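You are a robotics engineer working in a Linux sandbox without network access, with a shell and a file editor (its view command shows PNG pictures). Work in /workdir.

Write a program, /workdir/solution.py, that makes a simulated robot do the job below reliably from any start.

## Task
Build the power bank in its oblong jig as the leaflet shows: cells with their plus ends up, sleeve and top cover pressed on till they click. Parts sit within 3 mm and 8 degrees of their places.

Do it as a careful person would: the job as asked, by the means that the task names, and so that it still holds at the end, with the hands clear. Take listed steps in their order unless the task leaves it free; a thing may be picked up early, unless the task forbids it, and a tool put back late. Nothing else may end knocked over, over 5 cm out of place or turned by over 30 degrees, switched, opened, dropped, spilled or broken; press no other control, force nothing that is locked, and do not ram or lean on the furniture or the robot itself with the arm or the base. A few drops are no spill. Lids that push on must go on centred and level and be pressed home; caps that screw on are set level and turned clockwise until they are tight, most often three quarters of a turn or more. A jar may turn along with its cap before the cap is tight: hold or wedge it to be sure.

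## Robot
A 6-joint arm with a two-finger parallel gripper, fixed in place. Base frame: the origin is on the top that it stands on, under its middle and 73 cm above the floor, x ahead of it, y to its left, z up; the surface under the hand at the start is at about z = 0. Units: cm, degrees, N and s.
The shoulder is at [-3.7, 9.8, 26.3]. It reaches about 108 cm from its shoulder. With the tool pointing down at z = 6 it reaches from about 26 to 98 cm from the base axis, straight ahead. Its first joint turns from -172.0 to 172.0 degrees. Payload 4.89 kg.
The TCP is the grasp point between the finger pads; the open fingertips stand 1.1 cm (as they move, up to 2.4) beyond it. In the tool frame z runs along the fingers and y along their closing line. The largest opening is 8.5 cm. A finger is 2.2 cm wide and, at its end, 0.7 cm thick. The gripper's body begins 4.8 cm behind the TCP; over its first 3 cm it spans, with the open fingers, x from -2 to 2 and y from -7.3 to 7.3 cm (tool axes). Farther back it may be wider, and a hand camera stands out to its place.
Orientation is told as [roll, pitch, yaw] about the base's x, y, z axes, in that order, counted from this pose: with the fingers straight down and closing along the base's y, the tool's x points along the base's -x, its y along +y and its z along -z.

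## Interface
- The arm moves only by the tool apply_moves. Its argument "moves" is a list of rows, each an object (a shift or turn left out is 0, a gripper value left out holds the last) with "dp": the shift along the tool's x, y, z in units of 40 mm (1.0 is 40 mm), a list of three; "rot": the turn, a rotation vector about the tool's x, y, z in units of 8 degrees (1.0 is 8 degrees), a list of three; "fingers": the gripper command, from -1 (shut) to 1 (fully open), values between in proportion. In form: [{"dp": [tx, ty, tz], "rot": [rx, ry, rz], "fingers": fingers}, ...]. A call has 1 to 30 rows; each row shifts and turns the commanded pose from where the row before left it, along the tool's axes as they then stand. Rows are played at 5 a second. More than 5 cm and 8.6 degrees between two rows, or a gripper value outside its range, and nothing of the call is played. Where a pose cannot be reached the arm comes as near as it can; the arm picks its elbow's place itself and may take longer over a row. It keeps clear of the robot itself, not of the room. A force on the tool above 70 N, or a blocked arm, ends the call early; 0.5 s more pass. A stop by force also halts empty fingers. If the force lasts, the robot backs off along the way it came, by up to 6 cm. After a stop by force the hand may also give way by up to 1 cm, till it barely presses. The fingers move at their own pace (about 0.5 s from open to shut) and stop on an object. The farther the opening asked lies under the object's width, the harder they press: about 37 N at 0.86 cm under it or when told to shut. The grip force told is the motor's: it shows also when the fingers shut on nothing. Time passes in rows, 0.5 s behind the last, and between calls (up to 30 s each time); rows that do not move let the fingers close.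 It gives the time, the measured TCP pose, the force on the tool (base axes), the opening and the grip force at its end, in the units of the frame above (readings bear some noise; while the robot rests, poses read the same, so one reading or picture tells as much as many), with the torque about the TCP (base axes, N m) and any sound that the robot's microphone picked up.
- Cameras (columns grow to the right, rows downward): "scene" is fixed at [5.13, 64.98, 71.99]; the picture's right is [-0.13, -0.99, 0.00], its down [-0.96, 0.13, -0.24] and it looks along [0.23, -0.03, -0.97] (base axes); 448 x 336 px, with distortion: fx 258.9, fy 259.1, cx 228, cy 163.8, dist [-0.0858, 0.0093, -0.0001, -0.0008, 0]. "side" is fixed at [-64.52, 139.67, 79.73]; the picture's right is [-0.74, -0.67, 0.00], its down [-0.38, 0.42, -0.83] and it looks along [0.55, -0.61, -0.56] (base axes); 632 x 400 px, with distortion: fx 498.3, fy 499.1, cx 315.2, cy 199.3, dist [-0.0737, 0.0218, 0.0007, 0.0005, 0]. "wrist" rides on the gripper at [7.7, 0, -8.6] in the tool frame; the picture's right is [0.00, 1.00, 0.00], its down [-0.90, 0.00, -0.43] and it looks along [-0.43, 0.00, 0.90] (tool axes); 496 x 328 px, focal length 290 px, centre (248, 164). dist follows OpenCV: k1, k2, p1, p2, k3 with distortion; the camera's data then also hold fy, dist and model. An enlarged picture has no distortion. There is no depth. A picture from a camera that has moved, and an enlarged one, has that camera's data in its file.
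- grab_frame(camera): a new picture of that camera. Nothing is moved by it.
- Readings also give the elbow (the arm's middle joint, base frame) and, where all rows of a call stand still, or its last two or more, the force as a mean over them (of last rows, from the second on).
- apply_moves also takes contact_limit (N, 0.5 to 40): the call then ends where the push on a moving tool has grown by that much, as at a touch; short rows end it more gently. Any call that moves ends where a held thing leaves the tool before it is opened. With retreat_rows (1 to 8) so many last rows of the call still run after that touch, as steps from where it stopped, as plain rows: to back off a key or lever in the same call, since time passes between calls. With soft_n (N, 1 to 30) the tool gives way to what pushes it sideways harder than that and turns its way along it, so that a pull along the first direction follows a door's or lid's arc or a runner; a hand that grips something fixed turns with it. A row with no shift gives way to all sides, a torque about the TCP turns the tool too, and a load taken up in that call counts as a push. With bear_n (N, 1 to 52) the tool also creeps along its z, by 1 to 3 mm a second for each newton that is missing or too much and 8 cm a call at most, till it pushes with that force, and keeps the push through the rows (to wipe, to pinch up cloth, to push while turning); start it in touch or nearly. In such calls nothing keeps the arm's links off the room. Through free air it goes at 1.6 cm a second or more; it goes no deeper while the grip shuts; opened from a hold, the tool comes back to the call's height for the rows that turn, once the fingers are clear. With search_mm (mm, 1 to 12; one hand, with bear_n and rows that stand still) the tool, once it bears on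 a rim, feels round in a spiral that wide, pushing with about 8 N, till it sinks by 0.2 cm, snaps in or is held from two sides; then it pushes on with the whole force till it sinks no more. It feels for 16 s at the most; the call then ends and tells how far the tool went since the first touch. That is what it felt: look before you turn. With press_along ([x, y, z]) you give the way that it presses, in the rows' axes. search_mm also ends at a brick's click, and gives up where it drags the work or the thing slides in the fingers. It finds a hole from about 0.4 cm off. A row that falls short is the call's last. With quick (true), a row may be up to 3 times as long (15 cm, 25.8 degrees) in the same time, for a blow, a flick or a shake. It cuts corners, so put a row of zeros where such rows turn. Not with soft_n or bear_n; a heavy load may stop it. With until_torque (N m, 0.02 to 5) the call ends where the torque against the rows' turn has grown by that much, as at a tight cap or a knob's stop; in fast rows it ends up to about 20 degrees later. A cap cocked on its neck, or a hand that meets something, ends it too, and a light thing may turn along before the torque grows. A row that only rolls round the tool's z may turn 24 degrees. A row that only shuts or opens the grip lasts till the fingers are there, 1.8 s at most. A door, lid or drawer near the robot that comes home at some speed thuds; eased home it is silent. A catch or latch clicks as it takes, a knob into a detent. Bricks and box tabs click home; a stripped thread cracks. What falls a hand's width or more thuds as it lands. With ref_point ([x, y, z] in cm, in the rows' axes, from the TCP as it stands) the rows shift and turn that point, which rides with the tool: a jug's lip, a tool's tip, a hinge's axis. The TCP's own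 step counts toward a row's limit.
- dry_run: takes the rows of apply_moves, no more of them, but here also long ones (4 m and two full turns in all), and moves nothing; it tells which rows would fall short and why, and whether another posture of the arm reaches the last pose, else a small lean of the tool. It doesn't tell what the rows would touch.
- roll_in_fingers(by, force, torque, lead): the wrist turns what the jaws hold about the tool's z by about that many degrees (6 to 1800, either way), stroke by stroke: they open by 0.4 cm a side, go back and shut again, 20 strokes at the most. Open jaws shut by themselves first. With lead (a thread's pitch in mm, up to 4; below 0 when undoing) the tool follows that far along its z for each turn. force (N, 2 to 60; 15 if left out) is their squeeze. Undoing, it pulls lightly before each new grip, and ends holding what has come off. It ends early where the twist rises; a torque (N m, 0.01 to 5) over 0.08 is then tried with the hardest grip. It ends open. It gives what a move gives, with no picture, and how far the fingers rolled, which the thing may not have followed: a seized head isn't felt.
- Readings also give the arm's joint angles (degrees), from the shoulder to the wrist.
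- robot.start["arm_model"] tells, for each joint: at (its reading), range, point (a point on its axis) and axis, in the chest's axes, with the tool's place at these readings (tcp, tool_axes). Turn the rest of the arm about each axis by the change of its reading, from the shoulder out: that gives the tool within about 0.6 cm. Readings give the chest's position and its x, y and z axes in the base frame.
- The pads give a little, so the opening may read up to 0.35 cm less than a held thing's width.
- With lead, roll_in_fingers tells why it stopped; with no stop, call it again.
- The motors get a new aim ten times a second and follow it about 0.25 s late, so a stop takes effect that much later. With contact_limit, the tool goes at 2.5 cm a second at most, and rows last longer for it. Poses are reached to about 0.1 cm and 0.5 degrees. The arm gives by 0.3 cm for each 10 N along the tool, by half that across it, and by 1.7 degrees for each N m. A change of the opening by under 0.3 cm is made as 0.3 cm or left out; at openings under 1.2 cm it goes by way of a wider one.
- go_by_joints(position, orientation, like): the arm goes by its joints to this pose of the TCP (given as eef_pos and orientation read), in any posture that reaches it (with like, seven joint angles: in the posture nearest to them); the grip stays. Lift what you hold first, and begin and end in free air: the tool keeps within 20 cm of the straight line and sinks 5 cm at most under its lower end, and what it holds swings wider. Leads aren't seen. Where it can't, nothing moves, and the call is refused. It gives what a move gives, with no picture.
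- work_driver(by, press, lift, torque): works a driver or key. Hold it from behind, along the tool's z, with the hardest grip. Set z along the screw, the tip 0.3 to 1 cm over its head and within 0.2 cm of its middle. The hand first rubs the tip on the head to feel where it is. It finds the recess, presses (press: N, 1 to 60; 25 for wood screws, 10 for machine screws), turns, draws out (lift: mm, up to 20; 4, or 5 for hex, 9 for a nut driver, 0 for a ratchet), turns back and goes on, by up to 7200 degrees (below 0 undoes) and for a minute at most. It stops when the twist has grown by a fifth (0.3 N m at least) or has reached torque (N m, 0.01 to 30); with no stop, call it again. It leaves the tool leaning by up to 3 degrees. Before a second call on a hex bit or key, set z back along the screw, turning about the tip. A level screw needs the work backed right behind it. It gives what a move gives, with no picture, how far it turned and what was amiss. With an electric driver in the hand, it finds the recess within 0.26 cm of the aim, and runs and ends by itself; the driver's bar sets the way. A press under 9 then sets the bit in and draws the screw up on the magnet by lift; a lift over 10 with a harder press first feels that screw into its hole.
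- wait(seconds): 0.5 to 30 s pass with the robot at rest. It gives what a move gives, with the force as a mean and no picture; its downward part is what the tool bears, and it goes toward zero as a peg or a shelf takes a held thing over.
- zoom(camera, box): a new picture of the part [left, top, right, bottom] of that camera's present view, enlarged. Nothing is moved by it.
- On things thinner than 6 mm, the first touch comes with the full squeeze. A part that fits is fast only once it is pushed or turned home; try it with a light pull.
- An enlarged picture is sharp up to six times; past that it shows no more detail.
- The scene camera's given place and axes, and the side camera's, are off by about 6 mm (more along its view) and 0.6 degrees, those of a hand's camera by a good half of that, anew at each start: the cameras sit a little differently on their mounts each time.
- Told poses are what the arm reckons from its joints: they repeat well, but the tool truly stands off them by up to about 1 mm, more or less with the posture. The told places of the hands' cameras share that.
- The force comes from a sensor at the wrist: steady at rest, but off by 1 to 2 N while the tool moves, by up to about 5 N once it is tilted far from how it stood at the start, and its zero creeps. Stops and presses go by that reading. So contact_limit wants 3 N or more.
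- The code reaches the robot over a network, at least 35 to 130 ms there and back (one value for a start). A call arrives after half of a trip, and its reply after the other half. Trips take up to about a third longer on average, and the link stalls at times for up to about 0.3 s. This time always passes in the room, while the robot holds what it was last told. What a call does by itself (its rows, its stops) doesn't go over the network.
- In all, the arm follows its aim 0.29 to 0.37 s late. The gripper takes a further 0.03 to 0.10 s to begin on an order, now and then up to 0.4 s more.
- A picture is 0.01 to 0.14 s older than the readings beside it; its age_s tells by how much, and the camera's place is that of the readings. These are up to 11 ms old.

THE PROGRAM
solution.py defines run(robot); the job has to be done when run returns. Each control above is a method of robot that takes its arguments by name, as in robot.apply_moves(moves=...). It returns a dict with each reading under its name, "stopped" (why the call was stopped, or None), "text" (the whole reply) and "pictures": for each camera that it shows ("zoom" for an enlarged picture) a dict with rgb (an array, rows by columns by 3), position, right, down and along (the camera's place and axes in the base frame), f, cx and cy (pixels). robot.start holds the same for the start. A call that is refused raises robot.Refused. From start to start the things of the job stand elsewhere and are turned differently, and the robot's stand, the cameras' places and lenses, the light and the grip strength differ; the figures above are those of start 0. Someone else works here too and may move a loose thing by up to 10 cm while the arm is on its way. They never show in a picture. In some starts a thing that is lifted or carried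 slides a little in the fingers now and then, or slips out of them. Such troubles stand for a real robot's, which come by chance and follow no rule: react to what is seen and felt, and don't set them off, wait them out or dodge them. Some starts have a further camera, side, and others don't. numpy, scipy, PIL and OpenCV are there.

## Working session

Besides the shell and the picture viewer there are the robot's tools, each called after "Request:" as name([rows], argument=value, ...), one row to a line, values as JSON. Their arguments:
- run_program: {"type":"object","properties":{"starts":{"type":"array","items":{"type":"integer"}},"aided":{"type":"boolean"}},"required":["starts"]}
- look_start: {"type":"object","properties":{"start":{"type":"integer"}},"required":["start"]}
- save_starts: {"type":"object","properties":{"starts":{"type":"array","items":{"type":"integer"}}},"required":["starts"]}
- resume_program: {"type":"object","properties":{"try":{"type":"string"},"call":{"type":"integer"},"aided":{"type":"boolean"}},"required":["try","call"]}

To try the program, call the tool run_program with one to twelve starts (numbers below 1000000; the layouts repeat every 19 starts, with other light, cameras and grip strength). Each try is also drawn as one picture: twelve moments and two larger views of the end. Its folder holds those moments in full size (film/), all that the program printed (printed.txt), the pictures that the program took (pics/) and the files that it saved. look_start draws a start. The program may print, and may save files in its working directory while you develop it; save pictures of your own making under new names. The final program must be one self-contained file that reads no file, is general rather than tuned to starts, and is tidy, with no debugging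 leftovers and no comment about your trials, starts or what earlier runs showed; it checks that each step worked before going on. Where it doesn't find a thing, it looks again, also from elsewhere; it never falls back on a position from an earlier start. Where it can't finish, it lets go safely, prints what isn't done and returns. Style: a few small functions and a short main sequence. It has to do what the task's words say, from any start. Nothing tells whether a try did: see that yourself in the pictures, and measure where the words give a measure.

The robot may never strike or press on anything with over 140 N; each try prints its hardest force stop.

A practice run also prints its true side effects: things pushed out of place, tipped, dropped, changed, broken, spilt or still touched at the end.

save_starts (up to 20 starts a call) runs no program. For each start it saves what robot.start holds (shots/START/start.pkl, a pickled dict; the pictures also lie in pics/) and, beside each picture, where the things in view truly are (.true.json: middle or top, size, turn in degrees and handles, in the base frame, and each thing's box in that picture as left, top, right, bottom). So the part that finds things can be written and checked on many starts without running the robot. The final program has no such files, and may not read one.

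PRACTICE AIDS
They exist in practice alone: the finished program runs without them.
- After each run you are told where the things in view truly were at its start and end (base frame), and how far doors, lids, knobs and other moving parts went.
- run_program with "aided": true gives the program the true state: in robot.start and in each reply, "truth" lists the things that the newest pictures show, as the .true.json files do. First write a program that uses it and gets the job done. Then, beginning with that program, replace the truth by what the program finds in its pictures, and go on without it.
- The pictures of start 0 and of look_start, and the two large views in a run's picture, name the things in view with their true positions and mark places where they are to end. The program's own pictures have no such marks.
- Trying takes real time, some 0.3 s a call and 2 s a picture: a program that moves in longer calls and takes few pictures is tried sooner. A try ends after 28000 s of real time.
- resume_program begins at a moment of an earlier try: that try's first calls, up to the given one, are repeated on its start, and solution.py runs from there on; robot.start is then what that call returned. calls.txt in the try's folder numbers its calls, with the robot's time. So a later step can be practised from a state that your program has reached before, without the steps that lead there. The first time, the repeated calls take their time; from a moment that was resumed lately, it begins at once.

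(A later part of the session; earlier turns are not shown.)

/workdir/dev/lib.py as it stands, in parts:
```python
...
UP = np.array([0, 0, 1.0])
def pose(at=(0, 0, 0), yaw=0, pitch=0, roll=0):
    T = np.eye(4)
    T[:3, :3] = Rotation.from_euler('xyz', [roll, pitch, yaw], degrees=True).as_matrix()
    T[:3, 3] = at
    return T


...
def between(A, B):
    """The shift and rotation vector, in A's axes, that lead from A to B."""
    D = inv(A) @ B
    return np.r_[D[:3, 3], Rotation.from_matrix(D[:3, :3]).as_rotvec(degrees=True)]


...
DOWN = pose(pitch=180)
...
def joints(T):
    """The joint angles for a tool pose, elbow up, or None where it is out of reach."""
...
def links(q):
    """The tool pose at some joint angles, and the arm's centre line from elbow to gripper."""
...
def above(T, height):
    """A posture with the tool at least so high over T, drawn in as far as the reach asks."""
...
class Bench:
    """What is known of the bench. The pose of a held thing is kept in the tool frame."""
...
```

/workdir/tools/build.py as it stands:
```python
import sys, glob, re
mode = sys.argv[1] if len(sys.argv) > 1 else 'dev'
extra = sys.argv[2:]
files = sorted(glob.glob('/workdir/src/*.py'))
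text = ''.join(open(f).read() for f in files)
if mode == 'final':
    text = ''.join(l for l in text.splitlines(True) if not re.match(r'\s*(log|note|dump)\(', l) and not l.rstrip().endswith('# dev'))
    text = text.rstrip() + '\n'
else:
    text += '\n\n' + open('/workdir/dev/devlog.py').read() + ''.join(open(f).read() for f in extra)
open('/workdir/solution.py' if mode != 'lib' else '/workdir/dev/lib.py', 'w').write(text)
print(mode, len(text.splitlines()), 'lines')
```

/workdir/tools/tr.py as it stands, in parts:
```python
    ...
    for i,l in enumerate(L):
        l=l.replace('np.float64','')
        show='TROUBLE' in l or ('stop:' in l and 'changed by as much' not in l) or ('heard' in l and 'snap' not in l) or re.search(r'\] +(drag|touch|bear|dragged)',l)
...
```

```bash
cd /workdir && sed -n 160,330p runs/021_start7/log.txt | sed 's/np.float64//g' | cut -c1-210
```

```text
[ 1267]    stop: stopped in row 7: the force on the tool changed by as much as was asked ["stopped in row 7: the force on the tool changed by as much as was asked; the commanded pose now lies on the row's line,
[ 1267]   PUT board [-0.06, -0.02, -0.01, 0.03, 0.03, -0.05] [0.2, 0.3, 2.8] False
[ 1277] fit067 refine board [14.57, 71.98, 8.68, -89.88, -0.0, 0.0] sup 0.97 d [0.0, 0.0, 0.03, -0.03, -0.03, 0.02]
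[ 1277]   way round 0.71 -0.02 
[ 1277] PLACED board True [-0.05, -0.02, 0.03, 0.0, -0.0, -0.03] [-0.0, -0.01, 8.73, 0.14, -0.0, 0.0]
[ 1288] fit068 refine lens [26.07, 53.16, -0.0, -151.79, 0.0, -0.0] sup 0.96 d [-0.09, 0.02, -0.05, -0.0, 0.0, 157.35]
[ 1292] pick lens [26.07, 53.16, 3.15, 58.21, -0.0, -0.0] 1.3
[ 1296] fit069 pre lens [26.07, 53.17, -0.0, -151.73, 0.0, -0.0] sup 0.96 d [-0.0, -0.01, 0.0, -0.0, 0.0, 0.06]
[ 1298]   grip 1.28 1.3 [0.2, 0.4, 1.9]
[ 1302] fit070 hand lens [14.52, 74.04, 12.74, -134.76, 0.21, 0.02] sup 0.64 d [-0.01, 0.01, -0.02, -0.34, 0.24, 0.02]
[ 1302]   in hand [0.02, -0.03, 0.02, -0.17, -0.37, -0.02] 0.64 1.28
[ 1307]    stop: stopped in row 10: the force on the tool changed by as much as was asked ["stopped in row 10: the force on the tool changed by as much as was asked; the commanded pose now lies on the row's lin
[ 1307]   PUT lens [0.06, 0.03, -0.01, -0.26, -0.3, 0.01] [-0.2, 0.3, 1.1] False
[ 1318] fit071 refine lens [14.55, 74.0, 9.16, -105.58, 0.0, 0.0] sup 0.92 d [0.01, 0.02, 0.04, 0.3, 0.32, 29.29]
[ 1318] PLACED lens True [0.08, 0.0, 0.04, 0.0, 0.0, -0.71] [-2.03, -0.04, 9.21, -15.57, 0.0, 0.0]
[ 1326] fit072 refine push cap [-4.3, 71.13, -0.05, 34.39, 0.0, -0.0] sup 1.0 d [0.02, 0.02, -0.04, 0.0, 0.0, -8.93]
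[ 1329] pick push cap [-4.3, 71.13, 3.2, 94.39, 0.0, 0.0] 1.3
[ 1333] fit073 pre push cap [-4.32, 71.15, -0.05, 34.66, 0.0, -0.0] sup 1.0 d [-0.0, 0.03, 0.0, -0.0, -0.0, 0.27]
[ 1335]   grip 1.28 1.3 [-0.3, 0.6, 1.5]
[ 1339] fit074 hand push cap [14.57, 69.83, 13.01, 14.9, 0.4, -0.11] sup 0.65 d [-0.01, -0.0, 0.06, -0.16, 0.32, 0.01]
[ 1339]   in hand [-0.01, -0.0, -0.06, -0.2, 0.29, -0.01] 0.65 1.28
[ 1346]    stop: stopped in row 10: the force on the tool changed by as much as was asked ["stopped in row 10: the force on the tool changed by as much as was asked; the commanded pose now lies on the row's lin
[ 1346]   PUT push cap [-0.03, 0.03, 0.02, 0.0, -0.01, 0.17] [0.1, -0.1, 1.9] False
[ 1358] fit075 refine push cap [14.57, 69.89, 9.15, 75.31, 0.0, 0.0] sup 0.93 d [0.04, -0.02, 0.03, 0.0, 0.01, 60.02]
[ 1358] PLACED push cap True [0.01, 0.01, 0.03, -0.0, 0.0, 0.19] [2.08, -0.01, 9.2, 165.33, 0.0, -0.0]
[ 1364] fit076 refine sleeve [21.09, 38.86, 2.7, 86.33, -0.0, 90.0] sup 0.96 d [0.01, 0.13, -0.1, -0.0, -0.08, -0.0]
[ 1364]   way round -0.45 -0.93 
[ 1366] rearrange sleeve [-3.15, 80.07, 2.7, -3.67, -0.0, 90.0] [-3.6, 73.09, 3.59, 86.33, 0.0, -0.0]
[ 1366] pick sleeve [28.07, 38.41, 3.59, 176.33, 0.0, -0.0] 7.5
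[ 1370] fit077 pre sleeve [21.07, 38.84, 2.7, 86.26, -0.0, 90.0] sup 0.9 d [-0.01, 0.0, -0.02, -0.0, -0.07, -0.0]
[ 1371]   grip 7.52 7.5 [-0.3, 0.4, 0.8]
[ 1379] fit078 hand sleeve [-3.1, 80.23, 3.98, -3.68, 0.03, 95.1] sup 0.83 d [0.04, -1.38, -0.15, 5.1, -0.01, 0.07]
[ 1379]   in hand [-0.1, -0.03, 2.0, 0.06, -5.1, 0.02] 0.83 7.52
[ 1381]    stop: stopped in row 5: the force on the tool changed by as much as was asked ["stopped in row 5: the force on the tool changed by as much as was asked; the commanded pose now lies on the row's line,
[ 1381]   PUT sleeve [-0.0, -0.02, 0.01, -0.1, 0.19, 0.06] [0.1, 0.5, 1.8] False
[ 1387] fit079 refine sleeve [-3.17, 80.07, 2.64, -3.6, 0.0, 90.0] sup 0.97 d [-0.0, -0.03, -0.0, 0.1, -0.23, -0.06]
[ 1387]   way round -0.44 -1.05 
[ 1387] rearrange sleeve [-3.41, 75.98, 0.0, 90.0, 0.0, 0.0] [-4.16, 75.98, 5.83, 180.0, 65.0, 0.0]
[ 1387] pick sleeve [-3.53, 74.25, 3.39, 86.4, -25.0, 0.0] 7.5
[ 1391] fit080 pre sleeve [-3.16, 80.12, 2.64, -3.73, 0.0, 90.0] sup 0.79 d [0.0, 0.0, -0.05, 0.0, -0.13, -0.0]
[ 1393]   grip 7.52 7.5 [0.0, 1.0, 1.6]
[ 1398] fit081 hand sleeve [-0.31, 75.98, 2.8, 89.69, -0.07, -20.14] sup 0.83 d [-0.02, -3.15, 0.29, -20.24, -0.01, -0.4]
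[ 1398]   in hand [0.21, 0.01, 1.21, -0.33, 20.24, 0.17] 0.83 7.52
[ 1401]    stop: stopped in row 4: the force on the tool changed by as much as was asked ["stopped in row 4: the force on the tool changed by as much as was asked; the commanded pose now lies on the row's line,
[ 1401]   PUT sleeve [0.04, -0.01, 0.57, 0.06, -0.06, -0.15] [-0.7, 1.2, 4.1] False
[ 1407] fit082 refine sleeve [-3.65, 76.01, -0.02, 90.18, -0.0, 0.0] sup 0.26 d [-0.01, 0.25, -0.58, -0.06, 0.06, 0.34]
[ 1407] TROUBLE the sleeve is no longer where it was
[ 1487] fit083 refine top cover [18.36, 53.43, -0.01, 6.29, -0.0, -0.0] sup 0.96 d [-0.0, 0.0, -0.0, -0.0, -0.0, 0.03]
[ 1487] missing ['sleeve']
[ 1487]   clumps [(187, [-0.4, 76.5, 6.8]), (9, [-4.1, 80.3, 3.2]), (56, [23.9, 105.2, 1.1]), (14, [17.4, 72.3, 5.6]), (15, [-3.0, 57.3, 0.8]), (25, [37.4, 91.9, 7.2])]
[ 1493]   search sleeve 31 [(233, (0.91), 180), (233, (0.91), 180), (229, (0.9), 180), (223, (0.89), 0), (222, (0.9), 180), (221, (0.88), 0)]
[ 1493]   stray sleeve 0.84 [-1.03, 76.03, 7.97, -90.46, 0.17, -179.94]
[ 1505]   search sleeve 31 [(199, (0.89), 180), (198, (0.88), 180), (198, (0.88), 180), (197, (0.88), 0), (197, (0.88), 0), (197, (0.88), 180)]
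[ 1505]   close 0.77 [-0.99, 76.01, 8.12, -90.0, -0.12, -179.99]
[ 1506] fit084 refine sleeve [-0.99, 76.0, 8.12, -89.99, -0.0, -180.0] sup 0.89 d [0.01, -0.0, 0.0, -0.01, -0.12, -0.01]
[ 1506]   way round -0.21 -0.09 FLIP
[ 1512] fit085 refine sleeve [-0.97, 76.02, -0.05, 90.04, 0.0, 0.0] sup 0.88 d [0.02, -0.02, 0.03, 0.0, 0.0, 0.02]
[ 1512]   way round -0.08 -0.21 
[ 1512] pick sleeve [-0.97, 76.02, 7.19, 90.04, 0.0, 0.0] 5.4
[ 1516] fit086 pre sleeve [-0.99, 76.05, -0.05, 89.98, 0.0, 0.0] sup 0.96 d [0.03, 0.02, 0.0, 0.0, 0.0, -0.06]
[ 1517]   grip 5.4 5.4 [-0.7, 0.1, 1.2]
[ 1520] fit087 hand sleeve [14.54, 72.07, 10.98, 90.08, -0.15, -0.24] sup 0.9 d [0.02, 0.01, -2.22, -0.04, -0.05, 0.05]
[ 1520]   in hand [-0.02, 0.02, 2.22, 0.04, -0.05, -0.05] 0.9 5.4
[ 1526]    stop: stopped in row 4: the force on the tool changed by as much as was asked ["stopped in row 4: the force on the tool changed by as much as was asked; the commanded pose now lies on the row's line,
[ 1526]   PUT sleeve [0.04, -0.06, 0.15, 0.06, -0.05, -0.07] [-0.4, 0.6, 2.6] False
[ 1529]   press 2.3 [-0.6, 0.3, 4.1] False
[ 1530]   press 2.29 [-0.8, -0.6, 8.2] False
[ 1531]   press 2.28 [-1.0, 0.5, 9.9] False
[ 1532]   press 2.27 [-1.5, -2.0, 14.3] False
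[ 1533]   press 2.27 [-1.6, -1.3, 16.0] False
[ 1534]   press 2.26 [-0.8, -2.2, 19.9] False
[ 1535]   press 2.26 [-1.7, -2.2, 22.0] False
[ 1537]    heard : snap
[ 1537]   press 2.19 [-2.2, -4.5, 24.1] True
[ 1548] fit088 refine sleeve [14.65, 72.0, 2.16, 89.92, 0.0, -0.0] sup 0.86 d [-0.02, -0.0, 0.01, -0.06, 0.25, -0.06]
[ 1548]   way round -0.15 -0.3 
[ 1548] PLACED sleeve True [-0.01, -0.05, 0.01, -0.0, 0.0, -0.04] [-0.03, 0.06, 2.21, 179.94, 0.0, -0.0]
[ 1553] fit089 refine top cover [18.32, 53.38, 0.0, 6.29, 0.0, 0.0] sup 0.93 d [-0.04, -0.04, 0.01, 0.0, 0.0, 0.0]
[ 1553] pick top cover [18.32, 53.38, 2.62, 6.29, 0.0, 0.0] 5.4
[ 1557] fit090 pre top cover [18.31, 53.37, 0.0, 6.25, 0.0, 0.0] sup 0.96 d [-0.01, -0.01, 0.0, 0.0, -0.0, -0.04]
[ 1559]   grip 5.4 5.4 [-0.2, 0.6, 1.7]
[ 1563] fit091 hand top cover [14.72, 71.94, 13.14, 89.86, -0.16, 0.02] sup 0.99 d [-0.01, -0.06, -0.01, 0.02, 0.04, 0.17]
[ 1563]   in hand [0.01, -0.06, 0.01, -0.02, 0.04, -0.17] 0.99 5.4
[ 1565]    STOPPED stopped in row 3: the held thing left the tool; the commanded pose is now the measured one [-0.9, 0.0, 0.7]
[ 1565]    slipped [14.62, 72.11, 14.26, 90.0, -0.1, -0.1] 1.36 stopped in row 3: the held thing left the tool; the commanded pose is now the measured one
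[ 1565] TROUBLE a part has slipped out of the fingers
[ 1644] missing ['top cover']
[ 1644]   clumps [(54, [15.4, 72.4, 11.5]), (41, [25.7, 105.3, 0.9]), (22, [-3.0, 57.6, 0.9]), (24, [37.3, 91.1, 7.7]), (17, [34.7, 15.6, 10.9])]
[ 1667]   search top cover 31 [(134, (0.97), 1), (134, (0.97), 1), (131, (0.96), 1), (18, (0.55), 176), (17, (0.55), 176), (10, (0.53), 88)]
[ 1667]   stray top cover 0.0 [15.26, 71.89, 10.38, 84.46, -1.22, -0.36]
[ 1712]   search top cover 229 [(0, (0.52), 28), (0, (0.5), 33), (0, (0.76), 57), (0, (0.39), 19), (0, (0.44), 44), (0, (0.58), 31)]
[ 1712]   stray top cover 0.33 [27.09, 104.52, 0.33, -0.2, 0.31, -28.38]
[ 1746]   search top cover 229 [(0, (0.26), 23), (0, (0.49), 110), (0, (0.57), 109), (0, (0.48), 114), (0, (0.56), 109), (0, (0.38), 115)]
[ 1746]   stray top cover 0.2 [-5.55, 54.95, 0.74, 16.51, 9.91, -21.38]
[ 1773]   search top cover 229 [(46, (0.64), 105), (39, (0.61), 124), (33, (0.6), 87), (33, (0.6), 105), (33, (0.6), 131), (32, (0.59), 140)]
[ 1773]   stray top cover 0.33 [37.38, 91.96, 8.24, 5.85, -50.49, 113.71]
[ 1775]   found top cover 0.34 [36.19, 66.37, 0.0, 90.0, 0.0, 0.0]
[ 1775] fit092 refine top cover [36.12, 66.49, 0.06, 88.58, 0.0, -0.0] sup 0.61 d [0.12, 0.07, 0.06, -0.0, 0.0, -1.42]
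[ 1787] fit093 refine top cover [35.71, 66.29, 0.33, 88.0, 0.66, 2.61] sup 0.48 d [-0.21, 0.41, 0.27, 2.62, 0.65, -0.6]
[ 1787] TROUBLE the top cover is no longer where it was
[ 1861] missing ['top cover']
[ 1862]   clumps [(45, [32.8, 66.6, 1.1]), (68, [15.4, 72.7, 11.5]), (25, [37.5, 91.7, 7.4]), (20, [-3.0, 57.8, 0.9]), (18, [34.7, 15.6, 11.0]), (6, [34.8, 6.5, 12.9])]
[ 1907]   search top cover 229 [(58, (0.62), 155), (56, (0.61), 157), (55, (0.61), 157), (49, (0.59), 156), (49, (0.59), 157), (48, (0.62), 15)]
[ 1907]   stray top cover 0.49 [35.46, 66.27, 2.83, 179.97, 21.94, 167.39]
[ 1960]   search top cover 229 [(102, (0.68), 168), (82, (0.65), 161), (76, (0.64), 161), (74, (0.63), 118), (67, (0.61), 118), (52, (0.6), 57)]
[ 1960]   close 0.62 [35.47, 67.37, 2.41, -91.65, 1.2, -167.72]
[ 1960] fit094 refine top cover [35.46, 67.37, 2.4, -91.5, 0.06, -166.66] sup 0.67 d [-0.01, 0.02, 0.01, 1.06, 1.08, -0.4]
[ 1972] fit095 refine top cover [35.43, 67.29, 2.44, -92.3, -1.57, -161.53] sup 0.63 d [0.08, 0.01, -0.04, 5.12, 1.79, 0.31]
[ 1976] TROUBLE the top cover cannot be gripped
[ 2068] fit096 refine top cover [35.37, 66.98, 2.34, -91.11, 1.25, -164.38] sup 0.8 d [0.31, 0.08, 0.09, -2.85, -3.04, -0.3]
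[ 2068] missing []
[ 2068]   clumps [(85, [15.4, 73.9, 11.5]), (100, [38.1, 91.6, 8.5]), (13, [14.2, 65.5, 1.4]), (22, [-2.9, 57.7, 0.9]), (18, [67.6, 50.3, 0.8]), (5, [67.4, 40.8, 0.9])]
[ 2076] fit097 refine top cover [35.4, 67.32, 2.45, -92.21, -0.87, -160.14] sup 0.65 d [-0.34, -0.06, -0.09, 4.24, 2.36, 0.4]
[ 2081] TROUBLE the top cover cannot be gripped
[ 2166] fit098 refine top cover [35.34, 67.21, 2.46, -92.97, -0.77, -160.52] sup 0.73 d [0.11, 0.05, -0.02, -0.39, 0.16, 0.74]
[ 2166] missing []
[ 2166]   clumps [(97, [38.0, 91.4, 8.4]), (62, [16.0, 71.8, 11.4]), (7, [32.1, 68.8, 0.9]), (5, [40.1, 73.0, 18.9]), (22, [-3.0, 57.7, 0.9]), (10, [40.8, 93.1, 18.7])]
[ 2174] fit099 refine top cover [35.4, 67.29, 2.47, -92.34, -0.71, -159.93] sup 0.62 d [-0.08, -0.05, -0.0, 0.6, -0.27, -0.57]
[ 2179] TROUBLE the top cover cannot be gripped
[ 2256] fit100 refine top cover [35.35, 67.4, 2.46, -92.32, -0.5, -160.59] sup 0.7 d [-0.1, 0.05, -0.0, -0.66, -0.2, 0.05]
[ 2256] missing []
[ 2256]   clumps [(61, [15.4, 72.7, 11.5]), (11, [32.5, 66.6, 0.9]), (28, [37.4, 91.2, 7.7]), (15, [-2.9, 57.6, 0.8]), (10, [34.5, 15.5, 12.2])]
[ 2263] fit101 refine top cover [35.39, 67.33, 2.45, -92.22, -0.7, -159.86] sup 0.57 d [0.07, -0.04, 0.02, 0.73, 0.14, -0.16]
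[ 2263] TROUBLE the top cover is no longer where it was
[ 2341] missing ['top cover']
[ 2341]   clumps [(47, [33.0, 66.7, 1.0]), (70, [15.7, 72.2, 11.5]), (32, [40.7, 81.8, 18.2]), (27, [37.3, 91.3, 7.4]), (7, [40.2, 68.7, 18.6]), (22, [-3.1, 57.7, 0.9])]
[ 2391]   search top cover 229 [(75, (0.64), 163), (68, (0.63), 158), (62, (0.62), 159), (60, (0.62), 159), (46, (0.59), 156), (45, (0.59), 155)]
[ 2391]   stray top cover 0.54 [34.55, 66.79, 3.26, 83.51, 10.4, 166.07]
[ 2438]   search top cover 229 [(81, (0.64), 159), (65, (0.62), 60), (60, (0.61), 60), (58, (0.61), 60), (55, (0.61), 159), (49, (0.6), 25)]
[ 2438]   close 0.59 [35.27, 67.34, 2.76, -91.62, 1.12, -159.31]
[ 2438] fit102 refine top cover [35.26, 67.34, 2.77, -91.88, 0.73, -159.24] sup 0.57 d [-0.01, 0.01, -0.02, 0.08, 0.46, 0.1]
[ 2466]   search top cover 31 [(134, (0.98), 1), (134, (0.98), 1), (134, (0.98), 1), (134, (0.98), 1), (134, (0.98), 1), (127, (0.95), 1)]
[ 2466]   stray top cover 0.0 [15.27, 71.88, 10.32, -95.56, 0.79, -0.09]
[ 2511]   search top cover 229 [(74, (0.65), 53), (71, (0.64), 55), (67, (0.64), 54), (56, (0.6), 55), (48, (0.6), 55), (47, (0.6), 139)]
[ 2511]   stray top cover 0.36 [39.99, 82.39, 17.5, 14.31, 51.68, 14.15]
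[ 2555]   search top cover 229 [(43, (0.63), 119), (39, (0.62), 121), (38, (0.61), 119), (37, (0.61), 133), (37, (0.62), 87), (36, (0.61), 133)]
[ 2555]   stray top cover 0.32 [34.28, 92.76, 6.77, -179.01, 56.94, 153.64]
[ 2557]   found top cover 0.27 [11.99, 120.77, 0.0, 0.0, 0.0, 0.0]
[ 2557] fit103 refine top cover [11.88, 120.13, 0.62, 0.21, 0.51, -4.73] sup 0.44 d [-0.1, -0.64, 0.62, -4.73, 0.5, 0.23]
[ 2557] TROUBLE the top cover cannot be seen from close by
[ 2643] fit104 refine top cover [11.96, 120.92, 0.47, -0.45, -0.8, -3.15] sup 0.48 d [-0.02, 0.14, 0.47, -3.15, -0.78, -0.48]
[ 2643] missing ['top cover']
[ 2643]   clumps [(53, [32.8, 66.8, 1.2]), (77, [15.5, 73.5, 11.4]), (97, [38.2, 91.3, 8.7]), (21, [-2.8, 57.4, 0.9]), (15, [34.5, 15.2, 12.5]), (4, [36.3, 97.8, 5.2])]
[ 2701]   search top cover 229 [(57, (0.61), 163), (47, (0.59), 157), (47, (0.59), 141), (43, (0.58), 162), (42, (0.59), 32), (42, (0.6), 45)]
[ 2701]   stray top cover 0.54 [34.74, 66.89, 2.7, -92.11, -4.67, -163.22]
[ 2754]   search top cover 229 [(62, (0.61), 161), (60, (0.61), 158), (57, (0.61), 60), (54, (0.6), 60), (48, (0.58), 120), (48, (0.59), 60)]
[ 2754]   close 0.56 [35.43, 67.35, 2.54, -93.0, -1.81, -161.14]
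[ 2754] fit105 refine top cover [35.4, 67.34, 2.54, -92.55, -1.35, -160.32] sup 0.58 d [0.0, 0.03, -0.02, 0.83, -0.58, -0.27]
[ 2783]   search top cover 31 [(210, (0.96), 1), (208, (0.95), 1), (208, (0.95), 1), (78, (0.63), 171), (77, (0.62), 171), (-1, (0.5), 100)]
[ 2783]   stray top cover 0.88 [15.25, 71.85, 10.43, -95.42, 1.01, -0.07]
[ 2813]   search top cover 31 [(189, (0.98), 1), (188, (0.98), 1), (187, (0.98), 1), (185, (0.97), 1), (185, (0.97), 1), (184, (0.97), 1)]
[ 2813]   close 0.94 [15.27, 71.88, 10.41, 84.48, -0.54, -0.52]
[ 2814] fit106 refine top cover [15.25, 71.87, 10.41, 84.34, -0.0, -0.0] sup 0.98 d [-0.01, 0.01, 0.0, 0.52, 0.54, -0.13]
[ 2827] fit107 refine top cover [15.25, 71.87, 10.41, 84.29, -0.0, -0.0] sup 0.98 d [0.0, 0.0, 0.0, 0.0, -0.0, -0.05]
[ 2827] PLACED top cover True [-0.13, -0.61, 0.54, -0.0, -0.0, -5.63] [0.1, 0.67, 10.46, 174.31, -0.0, -0.0]
[ 2836] fit108 refine top cover [15.25, 71.86, 10.44, 84.34, -0.0, -0.0] sup 0.96 d [-0.01, 0.01, 0.02, 0.0, -0.0, 0.04]
[ 2836] pick top cover [15.25, 71.86, 13.06, 84.34, -0.0, -0.0] 5.4
[ 2840] fit109 pre top cover [15.25, 71.85, 10.44, 84.54, -0.0, -0.0] sup 0.96 d [-0.02, -0.01, 0.0, 0.0, -0.0, 0.2]
[ 2843]   grip 5.4 5.4 [-0.7, -0.5, 3.4]
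[ 2847] fit110 hand top cover [14.6, 72.03, 13.16, 89.9, -0.67, -0.35] sup 0.96 d [-0.0, 0.01, -0.02, -0.35, -0.67, 0.06]
[ 2847]   in hand [0.04, 0.03, 0.02, 0.35, -0.67, -0.06] 0.96 5.4
[ 2852]    stop: stopped in row 8: the force on the tool changed by as much as was asked ["stopped in row 8: the force on the tool changed by as much as was asked; the commanded pose now lies on the row's line,
[ 2852]   PUT top cover [0.01, 0.03, 0.15, 0.05, -0.07, 0.08] [-1.2, 0.3, 2.1] False
[ 2855]   press 10.01 [-1.4, -0.3, 5.7] False
[ 2857]   press 10.01 [-1.4, -1.1, 7.7] False
[ 2859]   press 10.0 [-1.8, -1.7, 9.7] False
[ 2861]   press 10.0 [-1.9, -3.2, 13.7] False
[ 2862]   press 9.99 [-1.9, -1.2, 15.5] False
[ 2864]   press 9.98 [-2.4, -5.0, 19.9] False
[ 2866]   press 9.97 [-2.7, -3.4, 21.4] False
[ 2868]    heard : snap
```

```bash
cd /workdir && ls -la --time-style=full-iso runs/021_start*/fit001* | awk '{print $7,$9}'; sed -n '100,206p' runs/021_start14/log.txt | sed 's/np.float64//g' | grep -v 'stop: stopped' | cut -c1-200; grep -n -i "reach" runs/021_start14/calls.txt | head -5 | cut -c1-600; tail -5 runs/021_start14/calls.txt | cut -c1-300
```

```text
18:51:43.856547235 runs/021_start13/fit001_jig_jig.jpg
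18:51:33.979292390 runs/021_start14/fit001_jig_jig.jpg
18:51:43.603629434 runs/021_start16/fit001_jig_jig.jpg
18:51:34.289023910 runs/021_start18/fit001_jig_jig.jpg
18:51:50.960226218 runs/021_start5/fit001_jig_jig.jpg
18:51:33.516615096 runs/021_start6/fit001_jig_jig.jpg
18:51:49.641748271 runs/021_start7/fit001_jig_jig.jpg
18:51:41.778758879 runs/021_start9/fit001_jig_jig.jpg
[ 1085] pick cell [38.32, -30.49, 7.89, -66.05, -0.0, 0.0] 1.82
[ 1090] fit046 pre cell [38.33, -30.52, 0.05, 159.06, 0.0, 0.0] sup 0.95 d [-0.03, 0.02, -0.0, -0.0, 0.0, 0.11]
[ 1091]   grip 1.82 1.82 [-0.5, 0.0, 2.5]
[ 1094]    STOPPED stopped in row 6: the held thing left the tool; the commanded pose is now the measured one [-0.2, -0.1, 0.1]
[ 1094]    slipped [44.63, -33.24, 17.77, -58.6, 0.7, -0.5] 0.0 stopped in row 6: the held thing left the tool; the commanded pose is now the measured one
[ 1094] TROUBLE a part has slipped out of the fingers
[ 1185] fit047 refine sleeve [80.55, -44.2, 2.59, 19.62, 0.0, 90.0] sup 0.99 d [0.02, -0.04, 0.0, -0.0, -0.03, 0.0]
[ 1187] fit048 refine contact plate [63.73, -69.01, 0.86, 159.66, 0.0, -0.0] sup 0.9 d [-0.01, -0.0, -0.05, 0.0, 0.0, -0.09]
[ 1187] fit049 refine cell [48.72, -8.72, -0.05, -79.59, 0.0, 0.0] sup 0.9 d [-0.01, 0.01, -0.01, 0.0, -0.0, -23.48]
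[ 1188] fit050 refine cell [33.48, -24.52, -0.01, -37.71, 0.0, 0.0] sup 0.83 d [-0.0, 0.0, -0.0, 0.0, -0.0, -32.21]
[ 1189] fit051 refine top cover [72.81, -40.46, 0.04, 11.4, -0.0, 0.0] sup 0.95 d [0.0, 0.01, -0.0, 0.0, -0.0, 0.03]
[ 1191] fit052 refine push cap [48.44, -35.19, 0.05, -62.16, 0.0, -0.0] sup 0.94 d [0.0, 0.01, -0.0, 0.0, -0.0, -76.14]
[ 1193] fit053 refine board [43.55, -48.93, -0.01, 38.61, 0.0, -0.0] sup 0.93 d [0.02, 0.01, 0.01, -0.0, -0.0, -0.02]
[ 1195] fit054 refine orange spacer [54.27, -56.29, -0.07, 115.97, -0.0, -0.0] sup 0.97 d [0.01, -0.01, -0.03, -0.0, 0.0, -0.0]
[ 1196] fit055 refine lens [74.26, -69.67, -0.01, -159.12, 0.0, -0.0] sup 0.79 d [-0.01, 0.02, -0.03, 0.0, -0.0, -26.48]
[ 1196] missing ['cell']
[ 1196]   clumps [(83, [30.1, -31.7, 1.2]), (8, [54.8, 20.4, 1.2]), (4, [27.9, 21.0, 0.8])]
[ 1201]   search cell 25 [(90, (0.85), 90), (88, (0.85), 90), (88, (0.85), 90), (88, (0.85), 90), (88, (0.85), 90), (88, (0.85), 90)]
[ 1201]   stray cell 0.83 [27.17, -32.19, 0.85, -81.95, 70.79, -88.78]
[ 1217]   search cell 25 [(110, (0.9), 89), (107, (0.96), 91), (104, (0.87), 89), (103, (0.87), 89), (102, (0.86), 89), (100, (0.93), 91)]
[ 1217]   close 0.87 [33.53, -31.42, 0.91, 74.78, -87.99, -67.75]
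[ 1218] fit056 refine cell [33.55, -31.42, 0.94, 0.0, 90.0, 173.02] sup 0.82 d [0.03, -0.0, -0.02, -1.18, 0.08, 178.13]
[ 1218]   way round 0.07 -0.61 
[ 1228] fit057 refine cell [33.62, -24.56, 0.04, -72.85, 0.0, 0.0] sup 0.96 d [0.14, 0.05, 0.06, 0.0, 0.0, -35.14]
[ 1228]   way round 0.08 -0.3 
[ 1234] pick cell [33.62, -24.56, 7.88, -57.85, 0.0, 0.0] 1.82
[ 1240] fit058 pre cell [33.64, -24.61, 0.04, -72.69, 0.0, 0.0] sup 0.96 d [0.05, 0.01, 0.0, -0.0, -0.0, 0.16]
[ 1241]   grip 1.79 1.82 [-0.1, 0.2, -0.1]
[ 1245] fit059 hand cell [57.56, -35.54, 10.06, -59.45, 0.48, 0.61] sup 0.85 d [-0.0, 0.04, -0.0, 0.45, 0.33, -0.0]
[ 1245]   in hand [-0.04, -0.03, 0.0, -0.52, 0.2, 0.0] 0.85 1.79
[ 1250]   PUT cell [0.04, 0.01, 0.0, 0.22, -0.35, 0.07] [0.2, -0.2, 0.1] False
[ 1257] fit060 refine cell [57.58, -35.63, 1.6, 55.91, 0.0, 0.0] sup 0.97 d [-0.03, -0.01, 0.03, 0.21, 0.44, 115.17]
[ 1257]   way round 0.08 -0.3 
[ 1257] PLACED cell True [-0.01, -0.02, 0.03, 0.0, 0.0, -4.77] [-2.05, 1.03, 1.6, 100.86, 0.0, -0.0]
[ 1264] fit061 refine cell [48.79, -8.82, 0.01, 89.7, 0.0, -0.0] sup 0.95 d [0.1, 0.04, 0.05, -0.0, -0.0, 169.29]
[ 1264]   way round 0.09 -0.3 
[ 1267] pick cell [48.79, -8.82, 7.85, -30.3, -0.0, -0.0] 1.82
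[ 1270] fit062 pre cell [48.81, -8.82, 0.01, 89.97, 0.0, -0.0] sup 0.97 d [-0.0, -0.02, -0.0, -0.0, 0.0, 0.27]
[ 1272]   grip 1.82 1.82 [0.0, 0.5, 0.7]
[ 1276] fit063 hand cell [59.16, -40.15, 10.07, 60.69, -0.26, -0.03] sup 0.96 d [-0.04, -0.07, -0.06, -0.08, -0.35, 0.09]
[ 1276]   in hand [-0.09, -0.05, 0.06, -0.34, 0.1, -0.09] 0.96 1.82
[ 1280]   PUT cell [-0.06, 0.1, -0.07, 0.17, 0.08, 0.01] [-0.1, 0.7, 0.9] False
[ 1290] fit064 refine cell [58.98, -39.97, 1.6, 71.1, 0.0, -0.0] sup 0.96 d [0.09, 0.08, 0.03, -0.23, -0.15, 10.41]
[ 1290]   way round 0.08 -0.3 
[ 1290] PLACED cell True [0.07, 0.16, 0.03, 0.0, 0.0, -4.58] [2.01, -1.05, 1.6, 116.04, 0.0, -0.0]
[ 1298] fit065 refine cell [33.49, -31.44, 0.9, 0.0, 90.0, 173.17] sup 0.92 d [0.04, 0.02, 0.06, 0.15, 0.0, -0.0]
[ 1298]   way round -0.33 -0.38 
[ 1300] rearrange cell [32.83, -32.18, 0.0, 0.0, 0.0, 0.0] [30.99, -32.18, 5.92, 180.0, 65.0, 0.0]
[ 1300] pick cell [27.61, -32.14, 2.74, 6.83, -25.0, -0.0] 1.82
[ 1305] fit066 pre cell [33.62, -31.43, 0.9, 0.0, 90.0, 173.17] sup 0.97 d [-0.0, 0.0, -0.12, -0.0, -0.0, 0.0]
[ 1307]   grip 1.79 1.82 [-0.4, -0.9, -0.1]
[ 1310]    stop: True [] [30.79, -31.27, 10.28, -121.1, 42.2, 42.9] 1.79
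[ 1310] TROUBLE the arm was stopped on its way
[ 1314]    STOPPED stopped in row 15: the held thing left the tool; the commanded pose is now the measured one [0.6, 3.5, 0.3]
[ 1314]    slipped [32.08, -32.19, 15.44, -85.1, 56.5, 6.2] 0.0 stopped in row 15: the held thing left the tool; the commanded pose is now the measured one
[ 1410] fit067 refine sleeve [80.54, -44.2, 2.57, 19.68, 0.0, 90.0] sup 0.98 d [-0.01, -0.02, -0.01, -0.0, 0.06, 0.0]
[ 1411] fit068 refine contact plate [63.72, -69.02, 0.83, 159.87, 0.0, -0.0] sup 0.93 d [0.0, 0.01, -0.02, 0.0, 0.0, 0.21]
[ 1411] fit069 refine top cover [72.82, -40.44, 0.01, 11.35, -0.0, -0.0] sup 0.94 d [0.01, 0.01, -0.03, -0.0, -0.0, -0.06]
[ 1412] fit070 refine push cap [48.45, -35.2, 0.07, -45.23, 0.0, 0.0] sup 0.93 d [0.01, 0.01, 0.02, -0.0, -0.0, 16.93]
[ 1414] fit071 refine board [43.52, -48.93, -0.05, 38.64, 0.0, -0.0] sup 0.93 d [-0.02, 0.01, -0.04, 0.0, 0.0, 0.04]
[ 1415] fit072 refine orange spacer [54.26, -56.3, -0.11, 115.97, -0.0, -0.0] sup 0.96 d [-0.0, 0.02, -0.03, -0.0, 0.0, 0.0]
[ 1416] fit073 refine lens [74.27, -69.67, -0.03, -140.78, 0.0, 0.0] sup 0.79 d [-0.0, 0.01, -0.03, -0.0, -0.0, 18.34]
[ 1416] missing ['cell']
[ 1416]   clumps [(105, [36.1, -28.3, 1.3]), (4, [61.5, -44.1, 0.8]), (6, [58.2, 17.5, 0.9]), (5, [27.5, 21.2, 0.8])]
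[ 1420]   search cell 25 [(111, (0.94), 88), (111, (0.94), 88), (110, (0.93), 88), (109, (0.93), 88), (109, (0.93), 88), (107, (0.92), 89)]
[ 1420]   stray cell 0.91 [33.16, -29.17, 0.85, 98.68, 81.03, 80.0]
[ 1429]   search cell 25 [(108, (0.95), 91), (107, (0.95), 91), (107, (0.95), 91), (106, (0.95), 91), (106, (0.95), 91), (105, (0.94), 91)]
[ 1429]   close 0.92 [33.2, -29.21, 0.9, -82.52, 86.78, -101.77]
[ 1430] fit074 refine cell [33.21, -29.2, 0.84, 0.0, 90.0, -19.16] sup 0.91 d [0.06, 0.01, 0.01, 0.08, -0.65, 3.15]
[ 1430]   way round -0.43 -0.47 
[ 1434] fit075 refine cell [33.19, -29.22, 0.9, 0.0, 90.0, -19.19] sup 0.83 d [-0.06, -0.01, -0.03, -0.02, -0.0, -0.0]
[ 1434]   way round -0.47 -0.42 FLIP
[ 1435] rearrange cell [34.25, -30.76, 0.0, 0.0, 0.0, 0.0] [36.09, -30.76, 5.92, 0.0, 65.0, 0.0]
[ 1435] pick cell [33.71, -29.04, 2.74, 19.19, -25.0, 0.0] 1.82
[ 1438] fit076 pre cell [39.27, -27.11, 0.9, 0.0, -90.0, 19.18] sup 0.75 d [-0.0, -0.01, 0.04, -0.01, 0.0, -0.0]
[ 1439]   grip 1.82 1.82 [0.2, -0.8, -0.6]
[ 1443] fit077 hand cell [34.27, -30.74, 2.52, -0.11, 0.21, -0.04] sup 0.75 d [-0.03, 0.01, 0.04, -0.16, 0.31, -0.04]
[ 1443]   in hand [0.03, 0.02, -0.02, 0.03, 0.31, 0.16] 0.75 1.82
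[ 1446]   PUT cell [0.05, 0.02, 0.05, 0.18, -0.39, 0.14] [0.7, 4.2, 2.5] False
[ 1458] fit078 refine cell [34.32, -30.73, 0.13, -96.21, 0.0, -0.0] sup 0.75 d [0.03, 0.0, 0.08, -0.46, 0.14, -96.34]
[ 1458]   way round -0.61 -0.3 FLIP
[ 1463] rearrange cell [35.87, -39.22, 0.91, 0.0, 90.0, -120.0] [34.01, -36.0, 1.8, -60.0, 65.0, 0.0]
[ 1463] pick cell [34.23, -31.62, 2.89, 83.79, -25.0, 0.0] 1.82
[ 1467] fit079 pre cell [34.34, -30.85, 6.61, 83.67, -0.0, 180.0] sup 0.86 d [-0.12, 0.03, 0.0, -0.0, -0.0, 0.12]
[ 1468]   grip 1.79 1.82 [0.6, 1.4, 0.9]
[ 1472] fit080 hand cell [35.75, -38.91, 3.17, 122.25, 89.36, 2.26] sup 0.95 d [0.19, -0.04, 0.25, -0.03, -0.33, -0.05]
[ 1472]   in hand [-0.05, 0.03, 0.3, 0.01, 0.33, -0.06] 0.95 1.79
[ 1474]   PUT cell [-0.08, -0.01, 0.06, -0.16, -0.04, 0.16] [1.2, 5.7, 3.4] False
[ 1479] fit081 refine cell [35.86, -39.3, 0.91, 0.0, 90.0, -119.44] sup 0.78 d [0.07, 0.05, -0.12, 0.63, 0.13, -0.16]
[ 1479]   way round 0.15 -0.22 
[ 1480] rearrange cell [34.25, -36.42, 0.0, 0.0, 0.0, 0.0] [32.41, -36.42, 5.92, 180.0, 65.0, 0.0]
[ 1480] pick cell [32.95, -34.14, 2.76, -60.56, -25.0, -0.0] 1.82
[ 1484] fit082 pre cell [35.89, -39.35, 0.91, 0.0, 90.0, -119.61] sup 0.98 d [0.0, 0.0, -0.06, -0.17, -0.0, -0.0]
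[ 1485]   grip 1.79 1.82 [-0.1, -2.0, -0.2]
[ 1490] fit083 hand cell [34.52, -36.45, 2.46, -0.04, -2.21, -0.19] sup 0.96 d [0.24, -0.06, -0.08, -0.15, -2.11, -0.09]
[ 1490]   in hand [-0.12, 0.04, 0.08, -0.15, 2.11, -0.1] 0.96 1.79
[ 1492]   PUT cell [0.08, -0.0, -0.02, 0.06, -0.31, -0.01] [-0.5, -4.0, -1.8] False
[ 1493]    stop: True [] [29.45, -36.43, 7.5, 180.0, 63.3, -0.1] 2.7
[ 1493]    stop: True [] [29.46, -36.43, 7.5, -179.9, 63.2, -0.1] 2.7
[ 1494]    stop: True [] [29.46, -36.43, 7.5, 180.0, 63.2, -0.1] 2.7
[ 1498]    stop: True [] [29.41, -36.47, 7.95, -179.9, 63.2, -0.1] 2.7
[ 1498] TROUBLE the arm was stopped on its way
[ 1499]    stop: True [] [29.42, -36.47, 7.95, -179.3, 62.8, 0.6] 3.61
807 1168.8 s wait
808 1169.8 s apply_moves
809 1170.9 s apply_moves
810 1172.0 s apply_moves
811 1173.0 s apply_moves
```

```bash
cd /workdir && awk '$2>1095 && $2<1125' runs/021_start14/calls.txt | head -60 | awk '{printf "%s %s %s; ", $1,$2,$4}'; echo; ls runs/021_start14/ | grep -v fit; ls runs/021_start14/pics | tail -3; ls dev
```

```text
745 1095.3 apply_moves; 746 1096.3 apply_moves; 747 1097.4 apply_moves; 748 1098.5 apply_moves; 749 1099.7 apply_moves; 750 1100.9 apply_moves; 751 1102.2 wait; 752 1103.5 apply_moves; 753 1104.5 apply_moves; 754 1105.6 apply_moves; 755 1106.7 apply_moves; 756 1108.0 apply_moves; 757 1109.5 apply_moves; 758 1110.8 wait; 759 1112.1 apply_moves; 760 1113.1 apply_moves; 761 1114.2 apply_moves; 762 1115.3 apply_moves; 763 1116.6 apply_moves; 764 1117.8 apply_moves; 765 1119.1 wait; 766 1120.3 apply_moves; 767 1121.4 apply_moves; 768 1122.5 apply_moves; 769 1123.5 apply_moves; 770 1124.8 apply_moves; 
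calls.txt
film
film.png
log.txt
pics
printed.txt
solution.py
surveys.pkl
766_zoom.png
773_zoom.json
773_zoom.png
base.py
devlog.py
exp1.py
exp2.py
exp3.py
exp4.py
exp5.py
exp6.py
lib.py
vis.py
```

```bash
cd /workdir && ls runs/021_start14/pics | grep png | sort -n | tail -8 | tr '\n' ' '; sed -n '712,745p' runs/021_start14/calls.txt | awk '{printf "%s %s %s; ", $1,$2,$4}'; cat dev/exp6.py | head -40; ls -la runs/021_start14/*.pkl runs/021_start13/*.pkl
```

```text
735_zoom.png 738_zoom.png 744_zoom.png 751_zoom.png 758_zoom.png 761_zoom.png 766_zoom.png 773_zoom.png 712 1044.1 apply_moves; 713 1045.6 apply_moves; 714 1047.1 apply_moves; 715 1047.3 zoom; 716 1049.8 apply_moves; 717 1051.2 apply_moves; 718 1052.5 apply_moves; 719 1059.4 apply_moves; 720 1060.7 wait; 721 1061.0 zoom; 722 1063.0 apply_moves; 723 1064.6 apply_moves; 724 1066.5 apply_moves; 725 1067.9 apply_moves; 726 1069.4 apply_moves; 727 1070.5 apply_moves; 728 1071.6 apply_moves; 729 1076.0 apply_moves; 730 1077.3 wait; 731 1078.6 apply_moves; 732 1079.7 apply_moves; 733 1080.8 apply_moves; 734 1081.9 apply_moves; 735 1083.2 apply_moves; 736 1084.5 apply_moves; 737 1085.7 wait; 738 1087.0 apply_moves; 739 1088.1 apply_moves; 740 1089.1 apply_moves; 741 1090.2 apply_moves; 742 1091.5 apply_moves; 743 1092.7 apply_moves; 744 1094.0 wait; 745 1095.3 apply_moves; def run(robot):
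    bench = Bench(robot); out = dict(truth=robot.start.get('truth'), scan=DEV['scan'])
    try:
        jig = find_jig(bench); bench.stack.append(jig); out['jig0'] = jig.T
        out['pairs'] = [[pack(v) for v in p] for p in survey(bench, jig.T[:3, 3])]
        ring = apply(jig.T, np.array([[x, s * (19 + 0.4 * z), z] for x in range(-30, 31, 2) for z in range(0, 27, 2) for s in (-1, 1)], float))
        bench.furniture = ring[:0]
        wall = [s for s in (0, 1)]
        cross = np.cross(jig.T[:3, 3] - SHOULDER, ring - jig.T[:3, 3])[:, 2]
        back = -1 if 60 < heading(jig.T[:3, 3] - SHOULDER) < 120 else 1
        bench.furniture = ring[cross * back > 0]
        calibrate(bench, jig); out['jig'] = jig.T; out['mount'] = bench.mount
    finally:
        pickle.dump(out, open('survey.pkl', 'wb')); dump()
-rw-r--r-- 1 agent agent  55792409 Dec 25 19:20 runs/021_start13/fits.pkl
-rw-r--r-- 1 agent agent 106303936 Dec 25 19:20 runs/021_start13/surveys.pkl
-rw-r--r-- 1 agent agent  35710933 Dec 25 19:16 runs/021_start14/fits.pkl
-rw-r--r-- 1 agent agent 106362317 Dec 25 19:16 runs/021_start14/surveys.pkl
```

```bash
cd /workdir && cat > dev/exp7.py <<'EOF'
def dry(robot, arm, poses):
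    steps = [between(A, B) for A, B in zip([arm.aim] + poses, poses)]
    return robot.dry_run(moves=[{'dp': (d[:3] / 4).tolist(), 'rot': (d[3:] / 8).tolist()} for d in steps])
def run(robot):
    bench = Bench(robot); arm = bench.arm
    A = pose((32.41, -36.42, 5.92), 180, 65) @ DOWN
    for T in (A, A @ pose(-4.5 * UP), pose((29.45, -36.43, 7.5), 180, 63.3) @ DOWN, pose((30.79, -31.27, 10.28), -121.1, 42.2, 42.9) @ DOWN):
        q = joints(T); print(q.round(1))
        way = [links(x)[0] for x in np.linspace(arm.q, above(T, 25), 20)[1:]] + [links(x)[0] for x in np.linspace(above(T, 25), q, 10)[1:]]
        r = dry(robot, arm, way); print({k: v for k, v in r.items() if k != 'pictures'})
    print(robot.start['arm_model'])
EOF
python3 tools/build.py dev dev/exp7.py
```

```text
dev 1325 lines
```

Request:
run_program(starts=[14], aided=true)

```text
start 14: the program ran to its end; ended at 0 s after 4 calls; force stops 0; side effects: none; picture: runs/022_start14/film.png
truly, at the start (base frame, cm): black bottom cap middle [34.4, -36.7, 0.9], turned 133.0 degrees; yellow cell spacer middle [23.6, -25.9, 1.1], turned -8.0 degrees; green round cell middle [59.7, -27.8, 3.3], turned 125.0 degrees; green round cell middle [48.8, -8.8, 3.3], turned 73.0 degrees; green round cell middle [38.3, -30.5, 3.3], turned 146.0 degrees; green round cell middle [33.7, -24.6, 3.3], turned -19.0 degrees; green round cell middle [67.2, -47.5, 3.3], turned -52.0 degrees; green round cell middle [65.4, -30.1, 3.3], turned 164.0 degrees; orange cell spacer middle [54.3, -56.3, 1.4], turned -64.0 degrees; blue contact plate middle [63.8, -68.9, 1.2], turned -20.0 degrees; green converter board middle [43.6, -48.9, 1.1], turned -141.0 degrees; red push cap middle [48.5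, -35.2, 1.0], turned 56.0 degrees; white torch lens middle [74.3, -69.7, 0.9], turned -111.0 degrees; teal case sleeve middle [82.0, -48.1, 2.7], turned 20.0 degrees; black top cover middle [72.9, -40.5, 0.6], turned 11.0 degrees; wooden cell block middle [46.7, -22.6, 0.8], turned -45.0 degrees
truly, at the end (base frame, cm): black bottom cap middle [34.4, -36.7, 0.9], turned 133.0 degrees; yellow cell spacer middle [23.6, -25.9, 1.1], turned -8.0 degrees; green round cell middle [59.7, -27.8, 3.3], turned 125.0 degrees; green round cell middle [48.8, -8.8, 3.3], turned 73.0 degrees; green round cell middle [38.3, -30.5, 3.3], turned 146.0 degrees; green round cell middle [33.7, -24.6, 3.3], turned -19.0 degrees; green round cell middle [67.2, -47.5, 3.3], turned -52.0 degrees; green round cell middle [65.4, -30.1, 3.3], turned 164.0 degrees; orange cell spacer middle [54.3, -56.3, 1.4], turned -64.0 degrees; blue contact plate middle [63.8, -68.9, 1.2], turned -20.0 degrees; green converter board middle [43.6, -48.9, 1.1], turned -141.0 degrees; red push cap middle [48.5, -35.2, 1.0], turned 56.0 degrees; white torch lens middle [74.3, -69.7, 0.9], turned -111.0 degrees; teal case sleeve middle [82.0, -48.1, 2.7], turned 20.0 degrees; black top cover middle [72.9, -40.5, 0.6], turned 11.0 degrees; wooden cell block middle [46.7, -22.6, 0.8], turned -45.0 degrees
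': 125.0, 'tilt': 0, 'foot_top_z': [0.0, 6.5]}, {'name': 'green round cell', 'centre': [48.8, -8.8, 3.3], 'size': [1.8, 1.8, 6.5], 'yaw': 73.0, 'tilt': 0, 'foot_top_z': [0.0, 6.5]}, {'name': 'green round cell', 'centre': [38.3, -30.5, 3.3], 'size': [1.8, 1.8, 6.5], 'yaw': 146.0, 'tilt': 0, 'foot_top_z': [0.0, 6.5]}, {'name': 'green round cell', 'centre': [33.7, -24.6, 3.3], 'size': [1.8, 1.8, 6.5], 'yaw': -19.0, 'tilt': 0, 'foot_top_z': [0.0, 6.5]}, {'name': 'green round cell', 'centre': [67.2, -47.5, 3.3], 'size': [1.8, 1.8, 6.5], 'yaw': -52.0, 'tilt': 0, 'foot_top_z': [0.0, 6.5]}, {'name': 'green round cell', 'centre': [65.4, -30.1, 3.3], 'size': [1.8, 1.8, 6.5], 'yaw': 164.0, 'tilt': 0, 'foot_top_z': [0.0, 6.5]}, {'name': 'orange cell spacer', 'centre': [54.3, -56.3, 1.4], 'size': [6.6, 4.5, 2.7], 'yaw': -64.0, 'tilt': 0, 'foot_top_z': [0.0, 2.7]}, {'name': 'blue contact plate', 'centre': [63.8, -68.9, 1.2], 'size': [6.2, 4.1, 0.4], 'yaw': -20.0, 'tilt': 0, 'foot_top_z': [1.0, 1.4]}, {'name': 'green converter board', 'centre': [43.6, -48.9, 1.1], 'size': [6.2, 4.1, 2.2], 'yaw': -141.0, 'tilt': 0, 'foot_top_z': [0.0, 2.2]}, {'name': 'red push cap', 'centre': [48.5, -35.2, 1.0], 'size': [1.3, 1.3, 2.0], 'yaw': 56.0, 'tilt': 0, 'foot_top_z': [0.0, 2.0]}, {'name': 'white torch lens', 'centre': [74.3, -69.7, 0.9], 'size': [1.3, 1.3, 1.8], 'yaw': -111.0, 'tilt': 0, 'foot_top_z': [0.0, 1.8]}, {'name': 'teal case sleeve', 'centre': [82.0, -48.1, 2.7], 'size': [7.5, 5.4, 8.2], 'yaw': 20.0, 'tilt': 90, 'foot_top_z': [0.0, 5.4]}, {'name': 'black top cover', 'centre': [72.9, -40.5, 0.6], 'size': [7.5, 5.4, 1.1], 'yaw': 11.0, 'tilt': 0, 'foot_top_z': [0.0, 1.1]}, {'name': 'wooden cell block', 'centre': [46.7, -22.6, 0.8], 'size': [13.2, 8.8, 1.6], 'yaw': -45.0, 'tilt': 0, 'foot_top_z':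 [0.0, 1.6]}]}
{'at': [-68.74, 8.87, 0.0, 102.82, 111.68, 90.0, -68.77], 'range': [[-170.0, 170.0], [-95.0, 112.0], [0.0, 0.0], [2.0, 164.0], [-66.0, 273.0], [-170.0, 170.0], [-175.0, 175.0]], 'point': [[6.0, 0.0, 0.0], [18.86, 5.0, 0.0], [18.86, 5.0, 0.0], [9.03, -5.85, 42.0], [22.24, -39.8, 27.51], [34.07, -35.19, 27.51], [37.7, -44.51, 17.5]], 'axis': [[0.0, 0.0, 1.0], [0.9319, 0.3626, 0.0], [0.0, 0.0, 0.0], [0.9319, 0.3626, 0.0], [-0.9319, -0.3626, 0.0], [-0.3626, 0.9319, 0.0002], [-0.0001, 0.0002, -1.0]], 'slides': [False, False, False, False, False, False, False], 'tcp': [37.7, -44.51, 3.3], 'tool_axes': [[-1.0, -0.0006, 0.0001], [-0.0006, 1.0, 0.0002], [-0.0001, 0.0002, -1.0]]}
```

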